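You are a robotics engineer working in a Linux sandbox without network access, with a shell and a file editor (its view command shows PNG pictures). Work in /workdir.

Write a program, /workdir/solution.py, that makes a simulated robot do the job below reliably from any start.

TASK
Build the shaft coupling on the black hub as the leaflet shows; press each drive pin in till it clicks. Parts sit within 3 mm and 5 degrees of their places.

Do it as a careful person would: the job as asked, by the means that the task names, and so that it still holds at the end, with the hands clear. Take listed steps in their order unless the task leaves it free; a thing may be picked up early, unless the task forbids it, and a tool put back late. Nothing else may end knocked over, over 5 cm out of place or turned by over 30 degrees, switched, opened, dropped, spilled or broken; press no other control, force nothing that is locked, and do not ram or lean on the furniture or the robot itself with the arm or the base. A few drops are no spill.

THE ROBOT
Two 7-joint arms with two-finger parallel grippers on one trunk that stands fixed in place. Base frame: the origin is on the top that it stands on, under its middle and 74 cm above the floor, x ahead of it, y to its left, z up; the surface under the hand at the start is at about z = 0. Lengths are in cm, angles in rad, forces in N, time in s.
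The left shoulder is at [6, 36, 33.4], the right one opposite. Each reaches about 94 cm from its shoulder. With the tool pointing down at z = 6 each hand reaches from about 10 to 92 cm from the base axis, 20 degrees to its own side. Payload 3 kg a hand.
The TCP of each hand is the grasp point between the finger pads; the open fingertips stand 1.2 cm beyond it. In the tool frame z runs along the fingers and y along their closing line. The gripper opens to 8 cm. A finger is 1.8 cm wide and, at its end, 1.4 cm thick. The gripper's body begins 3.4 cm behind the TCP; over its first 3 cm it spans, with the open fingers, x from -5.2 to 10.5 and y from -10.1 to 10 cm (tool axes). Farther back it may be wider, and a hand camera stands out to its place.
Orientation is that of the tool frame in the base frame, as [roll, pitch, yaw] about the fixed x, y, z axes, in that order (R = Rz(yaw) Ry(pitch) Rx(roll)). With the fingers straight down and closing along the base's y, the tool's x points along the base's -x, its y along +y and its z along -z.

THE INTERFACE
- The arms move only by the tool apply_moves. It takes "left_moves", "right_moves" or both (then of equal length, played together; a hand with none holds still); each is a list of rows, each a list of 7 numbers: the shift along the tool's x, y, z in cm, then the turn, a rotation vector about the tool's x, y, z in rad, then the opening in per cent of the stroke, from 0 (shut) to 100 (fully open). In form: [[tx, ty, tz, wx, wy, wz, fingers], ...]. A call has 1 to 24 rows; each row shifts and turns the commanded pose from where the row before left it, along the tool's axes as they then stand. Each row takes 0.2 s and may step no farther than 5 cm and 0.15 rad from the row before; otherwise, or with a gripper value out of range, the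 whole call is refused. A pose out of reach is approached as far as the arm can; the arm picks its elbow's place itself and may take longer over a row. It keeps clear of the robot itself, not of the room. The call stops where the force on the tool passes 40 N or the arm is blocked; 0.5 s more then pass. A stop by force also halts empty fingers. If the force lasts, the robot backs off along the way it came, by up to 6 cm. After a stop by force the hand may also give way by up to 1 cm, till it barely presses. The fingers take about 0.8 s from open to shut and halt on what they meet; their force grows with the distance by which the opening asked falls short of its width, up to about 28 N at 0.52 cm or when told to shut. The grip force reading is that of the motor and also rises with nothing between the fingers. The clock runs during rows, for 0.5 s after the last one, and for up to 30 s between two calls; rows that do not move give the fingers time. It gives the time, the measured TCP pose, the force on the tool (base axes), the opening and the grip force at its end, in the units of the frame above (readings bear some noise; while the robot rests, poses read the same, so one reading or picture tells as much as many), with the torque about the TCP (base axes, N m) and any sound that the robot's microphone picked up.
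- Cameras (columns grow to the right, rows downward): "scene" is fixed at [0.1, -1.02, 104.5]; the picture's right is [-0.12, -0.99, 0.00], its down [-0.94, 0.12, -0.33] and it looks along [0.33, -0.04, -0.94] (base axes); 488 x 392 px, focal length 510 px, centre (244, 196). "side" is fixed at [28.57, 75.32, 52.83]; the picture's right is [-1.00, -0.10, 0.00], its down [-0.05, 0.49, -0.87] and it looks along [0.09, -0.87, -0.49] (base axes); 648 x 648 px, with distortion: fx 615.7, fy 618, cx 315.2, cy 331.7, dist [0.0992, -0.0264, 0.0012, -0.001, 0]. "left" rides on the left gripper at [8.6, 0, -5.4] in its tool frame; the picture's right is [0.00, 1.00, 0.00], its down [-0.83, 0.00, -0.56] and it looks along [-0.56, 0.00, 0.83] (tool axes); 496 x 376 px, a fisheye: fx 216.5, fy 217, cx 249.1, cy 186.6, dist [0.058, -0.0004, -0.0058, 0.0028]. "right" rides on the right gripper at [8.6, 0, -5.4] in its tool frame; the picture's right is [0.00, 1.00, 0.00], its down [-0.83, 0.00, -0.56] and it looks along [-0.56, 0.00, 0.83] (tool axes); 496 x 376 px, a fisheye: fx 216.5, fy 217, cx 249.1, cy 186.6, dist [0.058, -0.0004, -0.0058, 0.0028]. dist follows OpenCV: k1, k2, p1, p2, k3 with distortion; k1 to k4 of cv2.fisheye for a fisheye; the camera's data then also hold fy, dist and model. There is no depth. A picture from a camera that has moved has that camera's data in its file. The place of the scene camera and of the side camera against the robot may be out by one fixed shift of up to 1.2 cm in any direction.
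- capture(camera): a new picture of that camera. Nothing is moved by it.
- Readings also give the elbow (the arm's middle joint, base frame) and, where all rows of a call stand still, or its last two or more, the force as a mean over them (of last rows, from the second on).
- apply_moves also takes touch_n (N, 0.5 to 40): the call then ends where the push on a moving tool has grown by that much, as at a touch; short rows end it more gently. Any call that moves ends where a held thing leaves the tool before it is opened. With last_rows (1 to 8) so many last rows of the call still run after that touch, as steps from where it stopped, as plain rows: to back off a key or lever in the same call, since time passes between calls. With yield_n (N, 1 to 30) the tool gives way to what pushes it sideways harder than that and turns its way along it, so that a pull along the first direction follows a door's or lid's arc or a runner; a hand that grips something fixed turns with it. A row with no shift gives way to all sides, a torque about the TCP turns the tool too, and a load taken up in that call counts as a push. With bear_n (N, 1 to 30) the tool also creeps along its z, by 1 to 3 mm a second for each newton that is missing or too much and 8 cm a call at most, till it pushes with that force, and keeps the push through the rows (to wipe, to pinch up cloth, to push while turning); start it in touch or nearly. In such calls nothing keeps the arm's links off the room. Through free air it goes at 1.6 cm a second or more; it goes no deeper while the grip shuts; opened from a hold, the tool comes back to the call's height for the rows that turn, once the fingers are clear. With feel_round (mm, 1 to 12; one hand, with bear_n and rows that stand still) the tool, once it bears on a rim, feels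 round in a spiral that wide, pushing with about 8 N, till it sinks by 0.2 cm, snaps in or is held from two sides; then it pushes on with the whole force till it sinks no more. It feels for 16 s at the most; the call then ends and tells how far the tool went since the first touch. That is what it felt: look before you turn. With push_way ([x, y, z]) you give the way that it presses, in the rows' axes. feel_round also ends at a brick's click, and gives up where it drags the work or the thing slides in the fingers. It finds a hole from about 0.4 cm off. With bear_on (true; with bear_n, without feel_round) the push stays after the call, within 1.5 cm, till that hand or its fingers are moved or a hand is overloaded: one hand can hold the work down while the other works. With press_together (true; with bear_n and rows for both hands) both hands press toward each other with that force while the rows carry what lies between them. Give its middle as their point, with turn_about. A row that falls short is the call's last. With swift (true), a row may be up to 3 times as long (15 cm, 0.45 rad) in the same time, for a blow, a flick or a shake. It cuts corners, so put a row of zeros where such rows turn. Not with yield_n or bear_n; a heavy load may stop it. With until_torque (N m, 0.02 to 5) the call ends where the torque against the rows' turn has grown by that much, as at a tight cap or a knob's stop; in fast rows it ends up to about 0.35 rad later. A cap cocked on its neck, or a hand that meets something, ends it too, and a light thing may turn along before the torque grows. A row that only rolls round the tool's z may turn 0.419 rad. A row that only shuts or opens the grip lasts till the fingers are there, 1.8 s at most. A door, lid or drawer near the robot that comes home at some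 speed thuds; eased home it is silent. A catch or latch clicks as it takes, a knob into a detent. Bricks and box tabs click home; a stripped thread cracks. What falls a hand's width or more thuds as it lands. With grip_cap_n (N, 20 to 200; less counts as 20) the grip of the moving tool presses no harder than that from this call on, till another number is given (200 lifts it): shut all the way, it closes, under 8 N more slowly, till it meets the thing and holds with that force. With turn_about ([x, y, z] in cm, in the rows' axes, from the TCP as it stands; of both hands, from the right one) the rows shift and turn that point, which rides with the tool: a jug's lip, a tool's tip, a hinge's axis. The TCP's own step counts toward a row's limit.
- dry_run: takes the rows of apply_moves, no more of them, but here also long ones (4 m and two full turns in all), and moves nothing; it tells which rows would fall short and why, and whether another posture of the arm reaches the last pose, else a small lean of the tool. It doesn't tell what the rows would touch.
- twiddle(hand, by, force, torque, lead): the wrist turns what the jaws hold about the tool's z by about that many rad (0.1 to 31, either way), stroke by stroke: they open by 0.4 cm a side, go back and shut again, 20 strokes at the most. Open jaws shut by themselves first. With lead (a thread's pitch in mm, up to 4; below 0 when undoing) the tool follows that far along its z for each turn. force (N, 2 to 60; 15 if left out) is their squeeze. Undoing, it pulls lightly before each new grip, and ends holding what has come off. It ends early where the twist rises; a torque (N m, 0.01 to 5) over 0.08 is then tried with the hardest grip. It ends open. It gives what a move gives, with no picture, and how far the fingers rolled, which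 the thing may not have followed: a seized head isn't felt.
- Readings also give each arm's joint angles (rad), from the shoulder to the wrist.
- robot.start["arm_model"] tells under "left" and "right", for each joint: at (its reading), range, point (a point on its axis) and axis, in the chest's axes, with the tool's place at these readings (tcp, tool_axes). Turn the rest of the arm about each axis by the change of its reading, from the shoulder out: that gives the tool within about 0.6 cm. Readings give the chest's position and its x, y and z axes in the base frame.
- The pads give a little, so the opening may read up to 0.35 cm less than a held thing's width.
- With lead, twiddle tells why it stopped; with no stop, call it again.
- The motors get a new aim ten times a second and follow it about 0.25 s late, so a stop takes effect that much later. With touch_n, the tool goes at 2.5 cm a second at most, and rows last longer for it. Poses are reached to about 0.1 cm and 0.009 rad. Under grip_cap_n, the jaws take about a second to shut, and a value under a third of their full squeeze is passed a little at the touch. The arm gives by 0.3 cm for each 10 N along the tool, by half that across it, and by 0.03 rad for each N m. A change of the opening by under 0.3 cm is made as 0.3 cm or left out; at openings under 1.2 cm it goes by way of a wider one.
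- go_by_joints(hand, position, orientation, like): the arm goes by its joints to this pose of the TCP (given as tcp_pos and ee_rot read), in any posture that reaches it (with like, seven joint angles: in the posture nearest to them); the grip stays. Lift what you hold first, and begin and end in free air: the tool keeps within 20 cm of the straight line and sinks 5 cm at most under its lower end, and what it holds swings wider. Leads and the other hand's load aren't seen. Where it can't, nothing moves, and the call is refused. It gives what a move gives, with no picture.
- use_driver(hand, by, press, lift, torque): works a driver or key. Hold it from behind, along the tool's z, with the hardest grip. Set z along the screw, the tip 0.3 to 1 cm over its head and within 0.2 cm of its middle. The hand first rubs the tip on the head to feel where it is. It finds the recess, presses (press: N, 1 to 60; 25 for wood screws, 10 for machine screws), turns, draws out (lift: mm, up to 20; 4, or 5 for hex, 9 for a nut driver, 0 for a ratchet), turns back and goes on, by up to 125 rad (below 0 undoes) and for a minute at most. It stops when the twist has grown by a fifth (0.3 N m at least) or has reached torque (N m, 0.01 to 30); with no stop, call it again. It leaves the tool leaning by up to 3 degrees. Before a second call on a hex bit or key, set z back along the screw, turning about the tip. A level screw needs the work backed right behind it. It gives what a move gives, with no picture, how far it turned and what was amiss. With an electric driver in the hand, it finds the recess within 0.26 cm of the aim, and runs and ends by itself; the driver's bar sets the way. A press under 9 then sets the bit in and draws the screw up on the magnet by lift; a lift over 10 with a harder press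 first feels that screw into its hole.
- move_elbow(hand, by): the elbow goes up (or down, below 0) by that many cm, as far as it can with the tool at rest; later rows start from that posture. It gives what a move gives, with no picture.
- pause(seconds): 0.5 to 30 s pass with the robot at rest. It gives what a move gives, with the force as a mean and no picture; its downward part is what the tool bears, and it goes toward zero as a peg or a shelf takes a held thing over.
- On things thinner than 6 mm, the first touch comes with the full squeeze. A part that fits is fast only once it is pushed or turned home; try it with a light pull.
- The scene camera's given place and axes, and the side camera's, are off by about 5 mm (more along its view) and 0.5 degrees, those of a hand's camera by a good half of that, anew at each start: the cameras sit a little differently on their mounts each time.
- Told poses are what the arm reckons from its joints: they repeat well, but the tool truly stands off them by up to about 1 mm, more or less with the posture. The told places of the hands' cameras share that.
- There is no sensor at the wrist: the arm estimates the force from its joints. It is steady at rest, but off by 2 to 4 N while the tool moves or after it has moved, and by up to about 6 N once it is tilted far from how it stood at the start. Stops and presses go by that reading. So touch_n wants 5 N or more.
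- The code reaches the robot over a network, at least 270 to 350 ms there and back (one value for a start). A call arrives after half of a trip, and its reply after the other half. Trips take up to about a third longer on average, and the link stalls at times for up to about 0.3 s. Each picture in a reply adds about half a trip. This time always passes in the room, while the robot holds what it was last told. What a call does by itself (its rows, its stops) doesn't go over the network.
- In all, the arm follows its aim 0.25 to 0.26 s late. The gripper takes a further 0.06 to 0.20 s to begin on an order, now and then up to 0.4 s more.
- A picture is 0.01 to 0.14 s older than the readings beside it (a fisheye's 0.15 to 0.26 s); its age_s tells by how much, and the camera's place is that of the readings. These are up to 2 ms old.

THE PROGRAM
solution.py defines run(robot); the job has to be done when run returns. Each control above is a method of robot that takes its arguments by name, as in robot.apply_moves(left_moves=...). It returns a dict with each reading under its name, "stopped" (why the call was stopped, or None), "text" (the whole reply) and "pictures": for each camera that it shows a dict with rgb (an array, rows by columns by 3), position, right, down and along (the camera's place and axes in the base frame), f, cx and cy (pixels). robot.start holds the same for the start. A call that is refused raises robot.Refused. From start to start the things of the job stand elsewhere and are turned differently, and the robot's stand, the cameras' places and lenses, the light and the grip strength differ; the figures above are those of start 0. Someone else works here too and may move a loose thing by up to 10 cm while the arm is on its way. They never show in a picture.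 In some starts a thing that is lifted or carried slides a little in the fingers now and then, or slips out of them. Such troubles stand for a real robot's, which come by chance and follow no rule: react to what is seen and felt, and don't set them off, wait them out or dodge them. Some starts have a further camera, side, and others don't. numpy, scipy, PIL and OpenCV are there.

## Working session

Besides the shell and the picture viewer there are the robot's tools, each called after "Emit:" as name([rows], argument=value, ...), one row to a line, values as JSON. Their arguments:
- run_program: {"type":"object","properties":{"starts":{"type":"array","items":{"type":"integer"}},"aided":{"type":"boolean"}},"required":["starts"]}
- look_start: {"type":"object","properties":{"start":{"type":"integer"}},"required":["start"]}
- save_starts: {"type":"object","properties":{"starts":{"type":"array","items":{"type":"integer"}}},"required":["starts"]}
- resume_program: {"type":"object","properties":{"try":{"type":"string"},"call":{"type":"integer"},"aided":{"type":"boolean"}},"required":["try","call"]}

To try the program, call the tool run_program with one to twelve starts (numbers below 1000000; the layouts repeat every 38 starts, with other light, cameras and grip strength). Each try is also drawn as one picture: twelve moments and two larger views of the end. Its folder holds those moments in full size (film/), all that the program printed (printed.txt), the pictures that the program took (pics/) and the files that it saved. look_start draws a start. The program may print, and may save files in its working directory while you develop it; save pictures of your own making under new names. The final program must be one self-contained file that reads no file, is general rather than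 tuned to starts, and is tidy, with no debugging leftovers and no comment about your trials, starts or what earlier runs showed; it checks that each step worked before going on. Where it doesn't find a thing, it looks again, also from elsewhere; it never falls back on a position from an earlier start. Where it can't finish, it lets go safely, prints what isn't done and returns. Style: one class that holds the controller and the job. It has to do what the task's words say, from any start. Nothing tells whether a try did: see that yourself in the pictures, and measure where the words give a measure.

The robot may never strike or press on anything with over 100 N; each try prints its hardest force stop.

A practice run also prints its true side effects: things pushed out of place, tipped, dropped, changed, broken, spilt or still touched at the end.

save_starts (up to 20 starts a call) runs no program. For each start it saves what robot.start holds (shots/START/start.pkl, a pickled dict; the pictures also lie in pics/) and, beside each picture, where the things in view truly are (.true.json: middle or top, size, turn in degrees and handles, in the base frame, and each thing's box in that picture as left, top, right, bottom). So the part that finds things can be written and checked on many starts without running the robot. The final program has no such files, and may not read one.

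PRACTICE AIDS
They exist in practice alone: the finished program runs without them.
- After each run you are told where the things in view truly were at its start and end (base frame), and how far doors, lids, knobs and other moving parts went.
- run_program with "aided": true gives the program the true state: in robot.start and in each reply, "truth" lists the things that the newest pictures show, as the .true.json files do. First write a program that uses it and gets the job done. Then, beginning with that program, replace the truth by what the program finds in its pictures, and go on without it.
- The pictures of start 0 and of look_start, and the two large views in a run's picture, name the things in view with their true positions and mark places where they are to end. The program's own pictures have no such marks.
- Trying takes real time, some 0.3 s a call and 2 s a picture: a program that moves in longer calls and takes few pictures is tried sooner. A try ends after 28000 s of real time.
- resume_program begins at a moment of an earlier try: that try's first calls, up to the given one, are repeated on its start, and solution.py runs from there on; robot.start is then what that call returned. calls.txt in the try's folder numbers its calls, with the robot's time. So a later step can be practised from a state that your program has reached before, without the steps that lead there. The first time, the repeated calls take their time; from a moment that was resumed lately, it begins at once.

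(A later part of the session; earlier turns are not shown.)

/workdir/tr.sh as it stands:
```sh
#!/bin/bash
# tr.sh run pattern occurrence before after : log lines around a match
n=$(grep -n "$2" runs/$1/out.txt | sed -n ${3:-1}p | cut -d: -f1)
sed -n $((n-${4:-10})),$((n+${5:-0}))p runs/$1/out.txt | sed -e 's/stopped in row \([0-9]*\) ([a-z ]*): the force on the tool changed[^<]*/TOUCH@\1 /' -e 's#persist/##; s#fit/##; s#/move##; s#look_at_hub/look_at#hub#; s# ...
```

Emit:
run_program(starts=[12,15,16,17,20,21,22,23,24,25,29,30], aided=true)

```text
start 12: the program ran to its end; ended at 1381 s after 617 calls; force stops 1, the hardest at 43 N; side effects: none; picture: runs/021_start12/film.png
truly, at the start (base frame, cm): driving hub middle [33.4, 10.7, 2.7], turned 175.0 degrees; brass collar middle [20.4, 30.2, 0.4], turned 32.0 degrees; rubber buffer middle [13.0, -7.0, 1.0], turned 87.0 degrees; brass collar middle [52.1, 49.5, 0.4], turned -152.0 degrees; rubber buffer middle [36.7, -26.4, 1.0], turned 21.0 degrees; brass collar middle [39.9, 21.9, 0.4], turned -66.0 degrees; rubber buffer middle [22.5, -8.4, 1.0], turned 66.0 degrees; brass collar middle [41.3, 52.4, 0.4], turned 45.0 degrees; rubber buffer middle [17.2, -16.2, 1.0], turned -26.0 degrees; brass collar middle [53.2, 26.9, 0.4], turned 173.0 degrees; rubber buffer middle [31.8, -14.0, 1.0], turned -156.0 degrees; brass collar middle [46.1, 44.8, 0.4], turned -24.0 degrees; rubber buffer middle [18.2, 13.7, 1.0], turned 8.0 degrees; nylon spacer middle [51.6, 14.8, 0.5], turned 23.0 degrees; driven hub middle [47.2, -16.6, 2.3], turned -176.0 degrees; drive pin middle [49.9, 40.0, 0.7], turned 153.0 degrees
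truly, at the end (base frame, cm): driving hub middle [33.3, 10.1, 2.7], turned 179.0 degrees; brass collar middle [35.6, 6.0, 4.2], turned -107.0 degrees; rubber buffer middle [28.6, 10.2, 5.6], turned 117.0 degrees; brass collar middle [30.9, 6.1, 4.2], turned -153.0 degrees; rubber buffer middle [35.6, 6.0, 5.6], turned 32.0 degrees; brass collar middle [38.0, 10.0, 4.2], turned 71.0 degrees; rubber buffer middle [35.7, 14.1, 5.6], turned -71.0 degrees; brass collar middle [28.6, 10.2, 4.2], turned -165.0 degrees; rubber buffer middle [30.9, 6.1, 5.6], turned -28.0 degrees; brass collar middle [35.7, 14.1, 4.2], turned -128.0 degrees; rubber buffer middle [31.0, 14.2, 5.6], turned 18.0 degrees; brass collar middle [31.0, 14.2, 4.2], turned 96.0 degrees; rubber buffer middle [38.0, 10.0, 5.6], turned -16.0 degrees; nylon spacer middle [33.3, 10.1, 4.3], turned -141.0 degrees; driven hub middle [33.3, 10.0, 7.0], turned 179.0 degrees; drive pin middle [28.6, 10.2, 4.6], turned -169.0 degrees
Trouble: the pin does not go home
The coupling is built.

start 15: the program ran to its end; ended at 1338 s after 597 calls; force stops 0; side effects: none; picture: runs/021_start15/film.png
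truly, at the start (base frame, cm): driving hub middle [19.3, 2.6, 2.7], turned -63.0 degrees; brass collar middle [35.2, 42.4, 0.4], turned -47.0 degrees; rubber buffer middle [28.9, -23.0, 1.0], turned 84.0 degrees; brass collar middle [47.8, 27.9, 0.4], turned 50.0 degrees; rubber buffer middle [15.3, -14.6, 1.0], turned -77.0 degrees; brass collar middle [17.9, 30.1, 0.4], turned -37.0 degrees; rubber buffer middle [32.4, -10.8, 1.0], turned 62.0 degrees; brass collar middle [20.5, 22.5, 0.4], turned 146.0 degrees; rubber buffer middle [33.8, 0.2, 1.0], turned -62.0 degrees; brass collar middle [18.4, 16.2, 0.4], turned 122.0 degrees; rubber buffer middle [45.6, -1.0, 1.0], turned 1.0 degrees; brass collar middle [45.0, 5.4, 0.4], turned -156.0 degrees; rubber buffer middle [32.1, 11.8, 1.0], turned -149.0 degrees; nylon spacer middle [37.2, -33.8, 0.5], turned 68.0 degrees; driven hub middle [48.9, -20.1, 2.3], turned -2.0 degrees; drive pin middle [22.5, 15.8, 0.7], turned -96.0 degrees
truly, at the end (base frame, cm): driving hub middle [22.7, 2.8, 2.7], turned -63.0 degrees; brass collar middle [24.8, -1.3, 4.2], turned 70.0 degrees; rubber buffer middle [24.8, -1.4, 5.6], turned 95.0 degrees; brass collar middle [20.6, 7.1, 4.2], turned 165.0 degrees; rubber buffer middle [18.0, 3.1, 5.6], turned 168.0 degrees; brass collar middle [20.1, -1.1, 4.2], turned -140.0 degrees; rubber buffer middle [20.6, 7.0, 5.6], turned -122.0 degrees; brass collar middle [18.0, 3.1, 4.2], turned 21.0 degrees; rubber buffer middle [27.4, 2.6, 5.6], turned 101.0 degrees; brass collar middle [27.4, 2.6, 4.2], turned -136.0 degrees; rubber buffer middle [20.1, -1.1, 5.6], turned -92.0 degrees; brass collar middle [25.2, 6.8, 4.2], turned 126.0 degrees; rubber buffer middle [25.2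, 6.8, 5.6], turned 73.0 degrees; nylon spacer middle [22.7, 2.8, 4.3], turned -9.0 degrees; driven hub middle [22.7, 2.9, 7.0], turned -3.0 degrees; drive pin middle [27.4, 2.6, 4.6], turned 14.0 degrees
The coupling is built.

start 16: the program ran to its end; ended at 1147 s after 542 calls; force stops 1, the hardest at 40 N; side effects: none; picture: runs/021_start16/film.png
truly, at the start (base frame, cm): driving hub middle [32.0, -3.0, 2.7], turned -90.0 degrees; brass collar middle [54.4, 26.4, 0.4], turned -165.0 degrees; rubber buffer middle [33.5, -13.1, 1.0], turned 70.0 degrees; brass collar middle [42.6, 11.4, 0.4], turned 130.0 degrees; rubber buffer middle [18.5, -15.0, 1.0], turned -165.0 degrees; brass collar middle [57.1, 20.3, 0.4], turned -106.0 degrees; rubber buffer middle [43.6, -11.3, 1.0], turned -81.0 degrees; brass collar middle [47.8, 3.6, 0.4], turned -3.0 degrees; rubber buffer middle [25.3, -27.3, 1.0], turned 106.0 degrees; brass collar middle [60.4, 28.9, 0.4], turned -15.0 degrees; rubber buffer middle [27.6, 7.6, 1.0], turned 62.0 degrees; brass collar middle [52.3, -2.1, 0.4], turned 142.0 degrees; rubber buffer middle [17.6, -22.5, 1.0], turned 102.0 degrees; nylon spacer middle [51.0, 10.2, 0.5], turned -175.0 degrees; driven hub middle [41.2, -30.4, 2.3], turned -61.0 degrees; drive pin middle [26.9, 18.2, 0.7], turned 116.0 degrees
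truly, at the end (base frame, cm): driving hub middle [32.0, -3.0, 2.7], turned -92.0 degrees; brass collar middle [27.8, -5.2, 4.2], turned -152.0 degrees; rubber buffer middle [35.9, -5.6, 5.6], turned -19.0 degrees; brass collar middle [36.1, -0.9, 4.2], turned 127.0 degrees; rubber buffer middle [28.1, -0.5, 5.6], turned 42.0 degrees; brass collar middle [28.0, -0.5, 4.2], turned 69.0 degrees; rubber buffer middle [32.2, 1.7, 5.6], turned -130.0 degrees; brass collar middle [35.9, -5.6, 4.2], turned 115.0 degrees; rubber buffer middle [31.7, -7.7, 5.6], turned 87.0 degrees; brass collar middle [31.8, -7.7, 4.2], turned -33.0 degrees; rubber buffer middle [36.1, -0.9, 5.6], turned -159.0 degrees; brass collar middle [32.2, 1.6, 4.2], turned 48.0 degrees; rubber buffer middle [27.8, -5.2, 5.6], turned 71.0 degrees; nylon spacer middle [32.0, -3.1, 4.3], turned -59.0 degrees; driven hub middle [32.0, -3.1, 7.0], turned 27.0 degrees; drive pin middle [32.2, 1.7, 4.6], turned 106.0 degrees
The coupling is built.

start 17: the program ran to its end; ended at 1119 s after 529 calls; force stops 0; side effects: none; picture: runs/021_start17/film.png
truly, at the start (base frame, cm): driving hub middle [32.0, 2.0, 2.7], turned -90.0 degrees; brass collar middle [45.7, 6.9, 0.4], turned 16.0 degrees; rubber buffer middle [35.7, 11.9, 1.0], turned 14.0 degrees; brass collar middle [43.2, 29.2, 0.4], turned -43.0 degrees; rubber buffer middle [21.9, -3.1, 1.0], turned -67.0 degrees; brass collar middle [62.8, 34.3, 0.4], turned -168.0 degrees; rubber buffer middle [27.0, -12.5, 1.0], turned 2.0 degrees; brass collar middle [52.4, 2.7, 0.4], turned 61.0 degrees; rubber buffer middle [20.8, -24.2, 1.0], turned -51.0 degrees; brass collar middle [49.9, 43.6, 0.4], turned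 126.0 degrees; rubber buffer middle [29.3, -21.9, 1.0], turned -125.0 degrees; brass collar middle [42.2, 41.8, 0.4], turned -106.0 degrees; rubber buffer middle [30.0, -28.7, 1.0], turned -119.0 degrees; nylon spacer middle [49.5, -4.3, 0.5], turned -41.0 degrees; driven hub middle [43.8, -18.5, 2.3], turned -13.0 degrees; drive pin middle [28.1, 16.1, 0.7], turned 69.0 degrees
truly, at the end (base frame, cm): driving hub middle [31.9, 1.9, 2.7], turned -92.0 degrees; brass collar middle [36.0, 4.1, 4.2], turned 179.0 degrees; rubber buffer middle [36.0, 4.1, 5.6], turned 119.0 degrees; brass collar middle [27.9, 4.5, 4.2], turned 105.0 degrees; rubber buffer middle [32.0, 6.7, 5.6], turned 82.0 degrees; brass collar middle [31.7, -2.7, 4.2], turned -167.0 degrees; rubber buffer middle [27.9, 4.4, 5.6], turned 60.0 degrees; brass collar middle [32.0, 6.6, 4.2], turned 149.0 degrees; rubber buffer middle [35.8, -0.6, 5.6], turned 178.0 degrees; brass collar middle [35.8, -0.6, 4.2], turned 168.0 degrees; rubber buffer middle [27.7, -0.3, 5.6], turned 133.0 degrees; brass collar middle [27.7, -0.3, 4.2], turned 101.0 degrees; rubber buffer middle [31.7, -2.7, 5.6], turned -107.0 degrees; nylon spacer middle [31.9, 1.9, 4.3], turned -59.0 degrees; driven hub middle [31.9, 1.9, 7.0], turned 28.0 degrees; drive pin middle [32.0, 6.6, 4.6], turned 117.0 degrees
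The coupling is built.

start 20: the program ran to its end; ended at 1112 s after 516 calls; force stops 0; side effects: none; picture: runs/021_start20/film.png
truly, at the start (base frame, cm): driving hub middle [31.2, -8.0, 2.7], turned -93.0 degrees; brass collar middle [20.7, 2.5, 0.4], turned 116.0 degrees; rubber buffer middle [51.9, -0.8, 1.0], turned 31.0 degrees; brass collar middle [44.2, 14.2, 0.4], turned 48.0 degrees; rubber buffer middle [46.8, -21.0, 1.0], turned -149.0 degrees; brass collar middle [41.6, 4.6, 0.4], turned -24.0 degrees; rubber buffer middle [25.2, -21.5, 1.0], turned 60.0 degrees; brass collar middle [51.4, 19.3, 0.4], turned 69.0 degrees; rubber buffer middle [45.7, -4.7, 1.0], turned 86.0 degrees; brass collar middle [27.2, 4.2, 0.4], turned 93.0 degrees; rubber buffer middle [52.7, -10.4, 1.0], turned -102.0 degrees; brass collar middle [53.7, 29.9, 0.4], turned -34.0 degrees; rubber buffer middle [32.5, -24.6, 1.0], turned -164.0 degrees; nylon spacer middle [50.6, 6.2, 0.5], turned -106.0 degrees; driven hub middle [41.2, -41.2, 2.3], turned 6.0 degrees; drive pin middle [46.6, -12.0, 0.7], turned 34.0 degrees
truly, at the end (base frame, cm): driving hub middle [31.1, -8.2, 2.7], turned -95.0 degrees; brass collar middle [31.5, -3.5, 4.2], turned -143.0 degrees; rubber buffer middle [35.0, -10.9, 5.6], turned -96.0 degrees; brass collar middle [26.9, -10.1, 4.2], turned 72.0 degrees; rubber buffer middle [26.9, -10.1, 5.6], turned 53.0 degrees; brass collar middle [27.3, -5.5, 4.2], turned 17.0 degrees; rubber buffer middle [35.4, -6.2, 5.6], turned 160.0 degrees; brass collar middle [30.7, -12.9, 4.2], turned 33.0 degrees; rubber buffer middle [31.6, -3.5, 5.6], turned -39.0 degrees; brass collar middle [35.4, -6.1, 4.2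], turned -152.0 degrees; rubber buffer middle [30.7, -12.9, 5.6], turned -170.0 degrees; brass collar middle [35.0, -10.9, 4.2], turned 97.0 degrees; rubber buffer middle [27.3, -5.5, 5.6], turned 130.0 degrees; nylon spacer middle [31.1, -8.2, 4.3], turned -110.0 degrees; driven hub middle [31.1, -8.2, 7.0], turned 25.0 degrees; drive pin middle [35.4, -6.2, 4.6], turned 29.0 degrees
The coupling is built.

start 21: the program ran to its end; ended at 1300 s after 623 calls; force stops 2, the hardest at 40 N; side effects: none; picture: runs/021_start21/film.png
truly, at the start (base frame, cm): driving hub middle [32.0, 2.0, 2.7], turned -90.0 degrees; brass collar middle [22.4, 18.8, 0.4], turned 125.0 degrees; rubber buffer middle [18.2, -7.9, 1.0], turned 141.0 degrees; brass collar middle [18.9, 8.0, 0.4], turned -177.0 degrees; rubber buffer middle [10.6, -22.3, 1.0], turned -91.0 degrees; brass collar middle [50.2, 18.1, 0.4], turned 144.0 degrees; rubber buffer middle [10.3, -8.1, 1.0], turned 93.0 degrees; brass collar middle [49.0, 33.7, 0.4], turned 148.0 degrees; rubber buffer middle [43.7, -27.1, 1.0], turned -66.0 degrees; brass collar middle [43.1, 16.8, 0.4], turned 67.0 degrees; rubber buffer middle [25.9, -15.1, 1.0], turned 9.0 degrees; brass collar middle [49.6, 2.5, 0.4], turned 26.0 degrees; rubber buffer middle [24.9, -31.8, 1.0], turned 104.0 degrees; nylon spacer middle [43.8, 2.3, 0.5], turned -95.0 degrees; driven hub middle [37.2, -14.1, 2.3], turned -81.0 degrees; drive pin middle [49.9, 12.3, 0.7], turned -79.0 degrees
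truly, at the end (base frame, cm): driving hub middle [32.0, 1.9, 2.7], turned -90.0 degrees; brass collar middle [28.0, -0.5, 4.2], turned -144.0 degrees; rubber buffer middle [36.0, 4.2, 5.6], turned 166.0 degrees; brass collar middle [36.1, 4.3, 4.2], turned -146.0 degrees; rubber buffer middle [31.9, -2.9, 5.6], turned 104.0 degrees; brass collar middle [32.0, -2.9, 4.2], turned 54.0 degrees; rubber buffer middle [27.9, 4.2, 5.6], turned 106.0 degrees; brass collar middle [36.1, -0.5, 4.2], turned -92.0 degrees; rubber buffer middle [27.9, -0.4, 5.6], turned 165.0 degrees; brass collar middle [27.9, 4.2, 4.2], turned 67.0 degrees; rubber buffer middle [32.0, 6.6, 5.6], turned -74.0 degrees; brass collar middle [32.0, 6.6, 4.2], turned 133.0 degrees; rubber buffer middle [36.0, -0.4, 5.6], turned -30.0 degrees; nylon spacer middle [32.0, 1.9, 4.3], turned 62.0 degrees; driven hub middle [31.9, 1.9, 7.0], turned 150.0 degrees; drive pin middle [32.0, -2.9, 4.6], turned -142.0 degrees
The coupling is built.

start 22: the program ran to its end; ended at 1437 s after 620 calls; force stops 0; side effects: none; picture: runs/021_start22/film.png
truly, at the start (base frame, cm): driving hub middle [21.7, 6.7, 2.7], turned 173.0 degrees; brass collar middle [53.6, 41.7, 0.4], turned 117.0 degrees; rubber buffer middle [53.5, 14.8, 1.0], turned -118.0 degrees; brass collar middle [46.9, 12.4, 0.4], turned -25.0 degrees; rubber buffer middle [40.2, 15.7, 1.0], turned -43.0 degrees; brass collar middle [19.0, 23.7, 0.4], turned 34.0 degrees; rubber buffer middle [20.7, -15.4, 1.0], turned 124.0 degrees; brass collar middle [24.4, 36.2, 0.4], turned 112.0 degrees; rubber buffer middle [33.3, -18.6, 1.0], turned -93.0 degrees; brass collar middle [17.9, 30.2, 0.4], turned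 122.0 degrees; rubber buffer middle [16.0, -25.0, 1.0], turned 98.0 degrees; brass collar middle [39.7, 22.1, 0.4], turned 41.0 degrees; rubber buffer middle [14.6, -9.3, 1.0], turned -24.0 degrees; nylon spacer middle [33.0, 19.8, 0.5], turned 27.0 degrees; driven hub middle [42.1, -0.5, 2.3], turned -109.0 degrees; drive pin middle [25.0, 45.7, 0.7], turned -26.0 degrees
truly, at the end (base frame, cm): driving hub middle [21.6, 6.5, 2.7], turned 171.0 degrees; brass collar middle [18.7, 2.9, 4.2], turned 93.0 degrees; rubber buffer middle [17.0, 7.3, 5.6], turned 98.0 degrees; brass collar middle [24.6, 10.2, 4.2], turned 33.0 degrees; rubber buffer middle [24.6, 10.2, 5.6], turned -171.0 degrees; brass collar middle [19.9, 11.0, 4.2], turned 27.0 degrees; rubber buffer middle [18.7, 2.9, 5.6], turned -129.0 degrees; brass collar middle [17.0, 7.3, 4.2], turned 159.0 degrees; rubber buffer middle [19.9, 11.0, 5.6], turned 9.0 degrees; brass collar middle [23.3, 2.2, 4.2], turned -174.0 degrees; rubber buffer middle [23.3, 2.2, 5.6], turned -9.0 degrees; brass collar middle [26.3, 5.8, 4.2], turned -144.0 degrees; rubber buffer middle [26.3, 5.8, 5.6], turned -144.0 degrees; nylon spacer middle [21.6, 6.5, 4.3], turned -159.0 degrees; driven hub middle [21.6, 6.6, 7.0], turned 51.0 degrees; drive pin middle [23.3, 2.2, 4.6], turned 26.0 degrees
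Trouble: the collar slipped out of the right hand
The coupling is built.

start 23: the program ran to its end; ended at 1445 s after 714 calls; force stops 1, the hardest at 40 N; side effects: none; picture: runs/021_start23/film.png
truly, at the start (base frame, cm): driving hub middle [29.3, 11.3, 2.7], turned 92.0 degrees; brass collar middle [35.1, 43.6, 0.4], turned 141.0 degrees; rubber buffer middle [44.5, 16.2, 1.0], turned 96.0 degrees; brass collar middle [8.3, 9.5, 0.4], turned 157.0 degrees; rubber buffer middle [11.4, -3.8, 1.0], turned -33.0 degrees; brass collar middle [10.2, 2.0, 0.4], turned 8.0 degrees; rubber buffer middle [15.8, -16.0, 1.0], turned -26.0 degrees; brass collar middle [41.3, -1.1, 0.4], turned -5.0 degrees; rubber buffer middle [30.1, -28.6, 1.0], turned 117.0 degrees; brass collar middle [17.0, 26.1, 0.4], turned -162.0 degrees; rubber buffer middle [48.1, -2.7, 1.0], turned 167.0 degrees; brass collar middle [21.2, 35.1, 0.4], turned -30.0 degrees; rubber buffer middle [16.6, 10.0, 1.0], turned 62.0 degrees; nylon spacer middle [43.8, 7.5, 0.5], turned 143.0 degrees; driven hub middle [32.3, -13.5, 2.3], turned 8.0 degrees; drive pin middle [20.5, 39.7, 0.7], turned 162.0 degrees
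truly, at the end (base frame, cm): driving hub middle [29.3, 11.3, 2.7], turned 92.0 degrees; brass collar middle [29.4, 6.6, 4.2], turned 69.0 degrees; rubber buffer middle [33.3, 13.7, 5.6], turned -165.0 degrees; brass collar middle [33.3, 13.7, 4.2], turned -77.0 degrees; rubber buffer middle [25.2, 13.5, 5.6], turned 107.0 degrees; brass collar middle [25.2, 13.5, 4.2], turned -110.0 degrees; rubber buffer middle [25.3, 8.8, 5.6], turned 102.0 degrees; brass collar middle [33.4, 9.1, 4.2], turned -137.0 degrees; rubber buffer middle [29.4, 6.6, 5.6], turned -59.0 degrees; brass collar middle [29.2, 16.0, 4.2], turned 19.0 degrees; rubber buffer middle [29.2, 15.9, 5.6], turned -73.0 degrees; brass collar middle [25.3, 8.8, 4.2], turned 167.0 degrees; rubber buffer middle [33.4, 9.1, 5.6], turned 33.0 degrees; nylon spacer middle [29.3, 11.3, 4.3], turned 90.0 degrees; driven hub middle [29.3, 11.2, 7.0], turned 152.0 degrees; drive pin middle [25.3, 8.8, 4.6], turned -179.0 degrees
Trouble: the pin slipped out of the left hand
Trouble: the right arm does not get to [12.  5. 10.]
The coupling is built.

start 24: the program ran to its end; ended at 1478 s after 688 calls; force stops 1, the hardest at 40 N; side effects: none; picture: runs/021_start24/film.png
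truly, at the start (base frame, cm): driving hub middle [32.1, 11.4, 2.7], turned -90.0 degrees; brass collar middle [41.0, 22.3, 0.4], turned 4.0 degrees; rubber buffer middle [18.7, -0.1, 1.0], turned 4.0 degrees; brass collar middle [43.7, 32.7, 0.4], turned -168.0 degrees; rubber buffer middle [51.9, -11.6, 1.0], turned -171.0 degrees; brass collar middle [15.1, 16.6, 0.4], turned -32.0 degrees; rubber buffer middle [13.5, -18.6, 1.0], turned -88.0 degrees; brass collar middle [49.9, 38.9, 0.4], turned 55.0 degrees; rubber buffer middle [28.4, -10.6, 1.0], turned -180.0 degrees; brass collar middle [28.9, 52.1, 0.4], turned 49.0 degrees; rubber buffer middle [39.6, -7.2, 1.0], turned 65.0 degrees; brass collar middle [63.3, 40.5, 0.4], turned 69.0 degrees; rubber buffer middle [26.9, 0.6, 1.0], turned -53.0 degrees; nylon spacer middle [46.4, 22.4, 0.5], turned -82.0 degrees; driven hub middle [48.1, 6.7, 2.3], turned -86.0 degrees; drive pin middle [26.4, 41.6, 0.7], turned 16.0 degrees
truly, at the end (base frame, cm): driving hub middle [32.0, 11.3, 2.7], turned -91.0 degrees; brass collar middle [36.0, 8.9, 4.2], turned 106.0 degrees; rubber buffer middle [36.1, 13.6, 5.6], turned 14.0 degrees; brass collar middle [36.1, 13.6, 4.2], turned -155.0 degrees; rubber buffer middle [27.9, 9.0, 5.6], turned 85.0 degrees; brass collar middle [28.0, 13.8, 4.2], turned 57.0 degrees; rubber buffer middle [31.9, 6.7, 5.6], turned 106.0 degrees; brass collar middle [32.1, 16.1, 4.2], turned 114.0 degrees; rubber buffer middle [28.0, 13.8, 5.6], turned 10.0 degrees; brass collar middle [27.9, 9.1, 4.2], turned -13.0 degrees; rubber buffer middle [32.1, 16.0, 5.6], turned 125.0 degrees; brass collar middle [31.9, 6.7, 4.2], turned 42.0 degrees; rubber buffer middle [36.0, 8.9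, 5.6], turned -169.0 degrees; nylon spacer middle [32.0, 11.3, 4.3], turned 157.0 degrees; driven hub middle [32.0, 11.3, 7.0], turned 29.0 degrees; drive pin middle [28.0, 13.8, 4.6], turned 128.0 degrees
Trouble: the right hand has not got hold of the buffer
The coupling is built.

start 25: the program ran to its end; ended at 1333 s after 598 calls; force stops 1, the hardest at 40 N; side effects: none; picture: runs/021_start25/film.png
truly, at the start (base frame, cm): driving hub middle [24.6, -10.6, 2.7], turned -61.0 degrees; brass collar middle [30.6, 3.3, 0.4], turned 173.0 degrees; rubber buffer middle [33.6, -24.1, 1.0], turned 151.0 degrees; brass collar middle [59.9, 20.6, 0.4], turned -163.0 degrees; rubber buffer middle [18.5, -26.1, 1.0], turned 42.0 degrees; brass collar middle [25.9, 18.1, 0.4], turned 66.0 degrees; rubber buffer middle [41.5, -27.6, 1.0], turned -144.0 degrees; brass collar middle [41.6, 4.9, 0.4], turned 137.0 degrees; rubber buffer middle [37.6, -2.2, 1.0], turned -11.0 degrees; brass collar middle [19.9, 6.2, 0.4], turned 68.0 degrees; rubber buffer middle [49.6, -27.5, 1.0], turned 34.0 degrees; brass collar middle [22.6, 25.3, 0.4], turned 94.0 degrees; rubber buffer middle [29.4, -30.6, 1.0], turned 100.0 degrees; nylon spacer middle [50.2, -3.3, 0.5], turned 159.0 degrees; driven hub middle [30.2, -41.0, 2.3], turned 1.0 degrees; drive pin middle [52.0, -10.2, 0.7], turned 60.0 degrees
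truly, at the end (base frame, cm): driving hub middle [24.5, -10.6, 2.7], turned -60.0 degrees; brass collar middle [29.2, -10.6, 4.2], turned -68.0 degrees; rubber buffer middle [26.8, -6.5, 5.6], turned 164.0 degrees; brass collar middle [19.8, -10.6, 4.2], turned 62.0 degrees; rubber buffer middle [26.8, -14.6, 5.6], turned -60.0 degrees; brass collar middle [22.2, -14.6, 4.2], turned -11.0 degrees; rubber buffer middle [19.8, -10.6, 5.6], turned -72.0 degrees; brass collar middle [22.1, -6.5, 4.2], turned 90.0 degrees; rubber buffer middle [29.2, -10.5, 5.6], turned 163.0 degrees; brass collar middle [26.8, -6.5, 4.2], turned -102.0 degrees; rubber buffer middle [22.2, -14.6, 5.6], turned -75.0 degrees; brass collar middle [26.9, -14.6, 4.2], turned 78.0 degrees; rubber buffer middle [22.1, -6.5, 5.6], turned -20.0 degrees; nylon spacer middle [24.5, -10.6, 4.3], turned -171.0 degrees; driven hub middle [24.4, -10.5, 7.0], turned -60.0 degrees; drive pin middle [26.8, -14.6, 4.6], turned -90.0 degrees
The coupling is built.

start 29: the program ran to its end; ended at 1335 s after 638 calls; force stops 1, the hardest at 43 N; side effects: none; picture: runs/021_start29/film.png
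truly, at the start (base frame, cm): driving hub middle [31.8, 2.9, 2.7], turned -87.0 degrees; brass collar middle [52.5, 24.6, 0.4], turned -123.0 degrees; rubber buffer middle [28.4, -20.4, 1.0], turned -159.0 degrees; brass collar middle [21.2, -3.3, 0.4], turned 59.0 degrees; rubber buffer middle [29.7, -33.4, 1.0], turned -84.0 degrees; brass collar middle [42.2, 3.6, 0.4], turned -65.0 degrees; rubber buffer middle [15.4, -7.3, 1.0], turned 121.0 degrees; brass collar middle [23.4, 15.6, 0.4], turned -70.0 degrees; rubber buffer middle [25.6, -13.2, 1.0], turned 21.0 degrees; brass collar middle [51.4, -2.4, 0.4], turned 89.0 degrees; rubber buffer middle [14.8, -23.2, 1.0], turned -77.0 degrees; brass collar middle [42.1, -7.0, 0.4], turned 36.0 degrees; rubber buffer middle [13.7, -12.8, 1.0], turned 59.0 degrees; nylon spacer middle [50.3, 13.1, 0.5], turned 171.0 degrees; driven hub middle [45.9, -19.6, 2.3], turned -72.0 degrees; drive pin middle [37.6, 41.0, 0.7], turned 88.0 degrees
truly, at the end (base frame, cm): driving hub middle [31.8, 2.7, 2.7], turned -87.0 degrees; brass collar middle [32.0, -2.0, 4.2], turned -163.0 degrees; rubber buffer middle [32.0, -2.0, 5.6], turned -89.0 degrees; brass collar middle [35.6, 5.2, 4.2], turned 92.0 degrees; rubber buffer middle [27.6, 4.8, 5.6], turned -13.0 degrees; brass collar middle [36.0, 0.6, 4.2], turned 56.0 degrees; rubber buffer middle [35.6, 5.3, 5.6], turned -26.0 degrees; brass collar middle [27.6, 4.8, 4.2], turned -82.0 degrees; rubber buffer middle [35.9, 0.6, 5.6], turned 48.0 degrees; brass collar middle [27.8, 0.2, 4.2], turned -55.0 degrees; rubber buffer middle [27.8, 0.2, 5.6], turned -73.0 degrees; brass collar middle [31.5, 7.4, 4.2], turned -40.0 degrees; rubber buffer middle [31.6,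 7.4, 5.6], turned -179.0 degrees; nylon spacer middle [31.8, 2.7, 4.3], turned 174.0 degrees; driven hub middle [31.8, 2.6, 7.0], turned 33.0 degrees; drive pin middle [31.5, 7.4, 4.6], turned 98.0 degrees
Trouble: the collar does not go home
Trouble: the buffer slipped out of the left hand
The coupling is built.

start 30: the program ran to its end; ended at 1366 s after 658 calls; force stops 0; side effects: none; picture: runs/021_start30/film.png
truly, at the start (base frame, cm): driving hub middle [34.7, 0.7, 2.7], turned -95.0 degrees; brass collar middle [52.8, 18.1, 0.4], turned -23.0 degrees; rubber buffer middle [14.3, -6.5, 1.0], turned -14.0 degrees; brass collar middle [19.3, 27.1, 0.4], turned -126.0 degrees; rubber buffer middle [28.8, -17.3, 1.0], turned -43.0 degrees; brass collar middle [19.5, 9.5, 0.4], turned 101.0 degrees; rubber buffer middle [21.1, -2.8, 1.0], turned 176.0 degrees; brass collar middle [26.4, 36.9, 0.4], turned -76.0 degrees; rubber buffer middle [49.7, 5.9, 1.0], turned 130.0 degrees; brass collar middle [50.7, -2.5, 0.4], turned -9.0 degrees; rubber buffer middle [51.1, -7.4, 1.0], turned -31.0 degrees; brass collar middle [27.3, 11.5, 0.4], turned 111.0 degrees; rubber buffer middle [19.3, -23.9, 1.0], turned 18.0 degrees; nylon spacer middle [45.9, 19.2, 0.5], turned 53.0 degrees; driven hub middle [42.2, -31.3, 2.3], turned -89.0 degrees; drive pin middle [44.7, 27.5, 0.7], turned 56.0 degrees
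truly, at the end (base frame, cm): driving hub middle [34.7, 0.8, 2.7], turned -95.0 degrees; brass collar middle [30.4, -1.2, 4.2], turned -178.0 degrees; rubber buffer middle [38.5, -1.9, 5.6], turned 149.0 degrees; brass collar middle [34.3, -3.9, 4.2], turned -71.0 degrees; rubber buffer middle [30.4, -1.1, 5.6], turned -170.0 degrees; brass collar middle [30.9, 3.5, 4.2], turned 37.0 degrees; rubber buffer middle [38.9, 2.8, 5.6], turned -141.0 degrees; brass collar middle [38.5, -1.9, 4.2], turned -21.0 degrees; rubber buffer middle [35.2, 5.5, 5.6], turned -79.0 degrees; brass collar middle [35.1, 5.5, 4.2], turned 105.0 degrees; rubber buffer middle [30.8, 3.5, 5.6], turned 143.0 degrees; brass collar middle [39.0, 2.8, 4.2], turned 165.0 degrees; rubber buffer middle [34.3, -3.9, 5.6], turned 101.0 degrees; nylon spacer middle [34.7, 0.8, 4.3], turned -75.0 degrees; driven hub middle [34.7, 0.9, 7.0], turned -96.0 degrees; drive pin middle [38.5, -1.9, 4.6], turned -64.0 degrees
Trouble: the pin slipped out of the left hand
Trouble: the buffer slipped out of the left hand
The coupling is built.
```

```bash
cd /workdir; for r in runs/021*; do echo $r $(grep "SHOWS pin" $r/out.txt | awk '{printf "%s/%s ",substr($4,1,1),$5}'); done; ./tr.sh 021_start12 TROUBLE 1 18 0 150; echo; ./tr.sh 021_start29 TROUBLE 1 16 0 150; echo; ./tr.sh 021_start24 TROUBLE 1 12 12 150;  grep -h WALL runs/021*/out.txt | cut -c1-200 | head -3
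```

```text
runs/021_start12 T/0.0 F/0.28 F/-2.09 T/0.0 T/0.0 T/0.0 T/0.0 T/0.0
runs/021_start15 T/0.0 T/0.0 T/0.0 T/0.0 T/0.0 T/0.0
runs/021_start16 T/0.0 T/0.0 T/-0.02 T/0.0 T/0.0 T/0.0
runs/021_start17 T/0.0 T/0.0 T/0.0 T/0.0 T/0.0 T/0.0
runs/021_start20 T/0.0 T/0.0 T/0.0 T/0.0 T/0.0 T/0.0
runs/021_start21 T/0.0 T/0.0 T/0.0 T/0.0 T/0.0 T/-0.06
runs/021_start22 T/0.0 T/0.0 T/0.0 T/0.0 T/0.0 T/0.0
runs/021_start23 T/0.0 T/0.0 T/0.0 T/0.0 T/0.0 T/0.0
runs/021_start24 T/0.0 T/0.0 T/0.0 T/0.0 T/0.0 T/0.0
runs/021_start25 T/0.0 T/0.0 T/0.0 T/0.0 T/0.0 T/0.03
runs/021_start29 T/0.0 T/0.0 T/0.0 T/0.0 T/0.0 T/0.0
runs/021_start30 T/0.0 T/0.0 T/0.0 T/0.0 T/0.0 T/0.0
104 267.9 fetch/seat/thread/lower r [35.99,14.43,8.56] F [-0.7,2.0,1.9] w 1.27 45.5 
105 270.9 fetch/seat/thread/lower r [36.03,14.41,7.96] F [0.7,1.4,1.9] w 1.27 45.2 TOUCH@11 
SHORT pin False [ 0.05 -0.01  1.31]
106 273.9 fetch/seat/thread r [36.05,14.4,6.99] F [-1.7,0.4,2.9] w 1.27 44.7 : [0.0,-0.01,-0.95] SANK 
107 276.8 fetch/seat/thread r [36.18,14.51,6.89] F [-5.3,-4.9,23.0] w 1.27 45.3 
108 279.4 fetch/seat/release/f r [36.15,14.46,6.89] F [-1.3,1.7,-0.1] w 1.97 0.1 
109 280.6 fetch/seat/check_seat/press/withdraw r [35.99,14.4,10.58] F [-1.3,0.9,-1.4] w 1.97 0.0 
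110 281.9 fetch/seat/check_seat/press/f r [35.99,14.39,10.6] F [-1.3,1.0,-1.1] w 0.0 35.1 
111 283.5 fetch/seat/check_seat/press/lower r [36.03,14.35,8.93] F [-0.6,0.5,-0.2] w 0.0 35.0 
112 287.8 fetch/seat/check_seat/press/lower r [36.15,14.57,8.33] F [0.3,3.1,-1.4] w 0.0 0.1 stopped in row 16 (right hand): the force on the tool pass
PRESS pin False 0.28
113 288.9 fetch/seat/check_seat/press/withdraw r [36.08,14.5,10.5] F [0.9,2.6,-1.1] w 0.0 0.1 
SHOWS pin 1 False 0.28 []
114 290.5 fetch/seat/check_seat/f r [36.1,14.54,10.55] F [0.8,1.9,-1.0] w 2.6 0.0 
115 292.7 fetch/seat/check_seat/lower r [36.09,14.3,7.34] F [-1.1,1.4,1.1] w 2.6 0.0 
116 294.2 fetch/seat/check_seat/lower r [36.08,14.31,6.88] F [-1.9,1.7,0.4] w 2.6 0.0 
117 295.7 fetch/seat/check_seat/close_on/f r [36.06,14.31,6.87] F [-2.3,1.6,0.5] w 1.27 45.6 
118 297.1 fetch/seat/check_seat/withdraw r [36.03,14.25,12.65] F [-0.8,2.0,0.0] w 1.26 45.1 
TROUBLE the pin does not go home

366 805.2 fetch/seat/thread/lower r [28.02,0.22,8.25] F [-0.8,-1.6,-0.9] w 2.26 33.7 TOUCH@8 <collar [ 0.11 -0.02  1.05] 0>
SHORT collar False [-0.    0.01  3.  ]
367 809.3 fetch/seat/thread r [28.02,0.32,7.67] F [-0.3,0.3,0.1] w 2.26 34.0 : [-0.03,0.02,-0.52] SANK <collar [-0.02  0.01  0.97] 33>
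368 826.5 fetch/seat/thread r [28.12,0.15,7.72] F [-4.7,7.8,4.4] w 2.26 33.9 : [0.1,-0.2,0.06] <collar [0.1  0.02 1.02] 41>
369 829.2 fetch/seat/release/f r [28.07,0.2,7.74] F [-0.5,1.3,-3.0] w 2.96 0.0 
370 830.4 fetch/seat/check_seat/press/withdraw r [28.2,-0.26,10.1] F [0.4,1.1,-0.8] w 2.96 0.0 
371 831.6 fetch/seat/check_seat/press/f r [28.22,-0.22,10.14] F [0.3,1.2,-0.7] w 1.95 0.0 
372 833.5 fetch/seat/check_seat/press/lower r [28.23,-0.12,8.86] F [0.0,0.9,0.0] w 1.99 0.8 TOUCH@5 
PRESS collar False 3.06
373 834.5 fetch/seat/check_seat/press/withdraw r [28.15,-0.29,10.44] F [0.9,0.2,-2.4] w 1.95 0.1 
SHOWS collar 4 False 3.06 [([0.1,0.21,6.7],40)]
374 835.7 fetch/seat/check_seat/f r [28.16,-0.29,10.43] F [0.9,0.2,-2.4] w 3.55 0.1 
375 837.3 fetch/seat/check_seat/lower r [27.96,0.07,8.64] F [-0.6,-0.8,-0.6] w 3.55 0.0 
376 838.7 fetch/seat/check_seat/lower r [27.96,0.09,8.12] F [0.4,0.0,-1.3] w 3.55 0.0 
377 840.1 fetch/seat/check_seat/close_on/f r [27.95,0.11,8.14] F [0.1,1.4,-0.3] w 2.22 34.2 
378 841.1 fetch/seat/check_seat/withdraw r [27.93,0.05,9.73] F [0.6,0.2,-0.6] w 2.22 34.3 <collar [ 0.23 -0.01  1.43] 41>
TROUBLE the collar does not go home

     m buffer 1 [ 51.76 -11.6 ] 0.0 rise 0.0 fit 0.96 ('err',[-0.14,-0.0])
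     m buffer 2 [ 51.81 -11.58] 0.0 rise -0.06 fit 0.9 ('err',[-0.09,0.02])
583 1281.7 fetch/pick/grip/lower r [51.82,-11.62,2.07] F [1.2,0.2,-1.3] w 4.08 0.1 
584 1282.9 fetch/pick/grip/lower r [51.81,-11.62,1.61] F [1.4,1.0,-1.3] w 4.08 0.1 
585 1284.2 fetch/pick/grip/close_on/f r [51.81,-11.62,1.66] F [1.3,1.3,-1.0] w 2.77 0.0 
586 1285.8 fetch/pick/grip/close_on/f r [51.82,-11.63,1.66] F [1.3,1.0,-0.7] w 1.84 30.7 stopped in row 2 (right hand): the held thing left the tool; 
587 1287.7 fetch/pick/grip/close_on r [51.82,-11.62,1.66] F [1.2,1.1,-0.6] w 1.84 31.7 
588 fetch/pick/grip/close_on/holds PAUSE 1.92 0.1 1.84 30.9
589 fetch/pick/grip/close_on/holds PAUSE 1.92 0.1 1.84 31.0
590 fetch/pick/grip/close_on/holds PAUSE 1.92 0.1 1.84 30.8
591 1294.2 fetch/pick/grip/close_on/release/f r [51.81,-11.62,1.66] F [1.0,1.2,-1.0] w 3.65 0.1 
TROUBLE the right hand has not got hold of the buffer
592 1296.0 clear_hands/withdraw r [51.85,-11.62,10.5] F [1.1,0.3,0.3] w 3.65 0.1 
593 1298.2 fetch/pick/look_at/go r [56.82,-12.92,10.6] F [0.4,-0.2,-0.4] w 3.65 0.0 [0.4 0.4 0.  2.2 0.  0.6 0.7] 
595 1300.2 fetch/pick/go r [51.74,-11.59,7.07] F [0.2,-0.7,-0.8] w 3.65 0.0 [ 0.5  0.4  0.   2.3 -0.   0.4  0.8] 
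     m buffer 1 [ 51.72 -11.56] 0.0 rise 0.0 fit 0.97 ('err',[-0.18,0.04])
     m buffer 2 [ 51.76 -11.58] -0.0 rise -0.06 fit 0.84 ('err',[-0.14,0.02])
597 1303.7 fetch/pick/grip/lower r [51.68,-11.65,2.14] F [-0.3,0.7,-1.0] w 4.14 0.1 
598 1304.9 fetch/pick/grip/lower r [51.74,-11.62,1.62] F [-0.3,0.4,0.7] w 4.14 0.1 
599 1306.4 fetch/pick/grip/close_on/f r [51.73,-11.62,1.63] F [-0.3,0.5,0.7] w 2.74 0.0 
600 1308.0 fetch/pick/grip/close_on/f r [51.73,-11.62,1.62] F [-0.3,0.3,0.5] w 2.13 0.6 stopped in row 2 (right hand): the held thing left the tool; t
601 1309.9 fetch/pick/grip/close_on r [51.73,-11.62,1.61] F [-0.4,0.4,0.6] w 2.24 11.0 
WALL {'apply_moves': 1321.181846857071, 'go_by_joints': 687.126720905304, 'capture': 186.9648506641388} 2376.223727941513 70.794263587 Fri Dec 25 07:08:42 2026
WALL {'apply_moves': 1272.7097980976105, 'go_by_joints': 711.3619678020477, 'capture': 199.0008602142334} 2346.611927509308 79.187499014 Fri Dec 25 07:08:43 2026
WALL {'apply_moves': 1187.9819164276123, 'go_by_joints': 544.2787284851074, 'capture': 162.00254702568054} 2067.9980511665344 64.629320386 Fri Dec 25 07:09:11 2026
```

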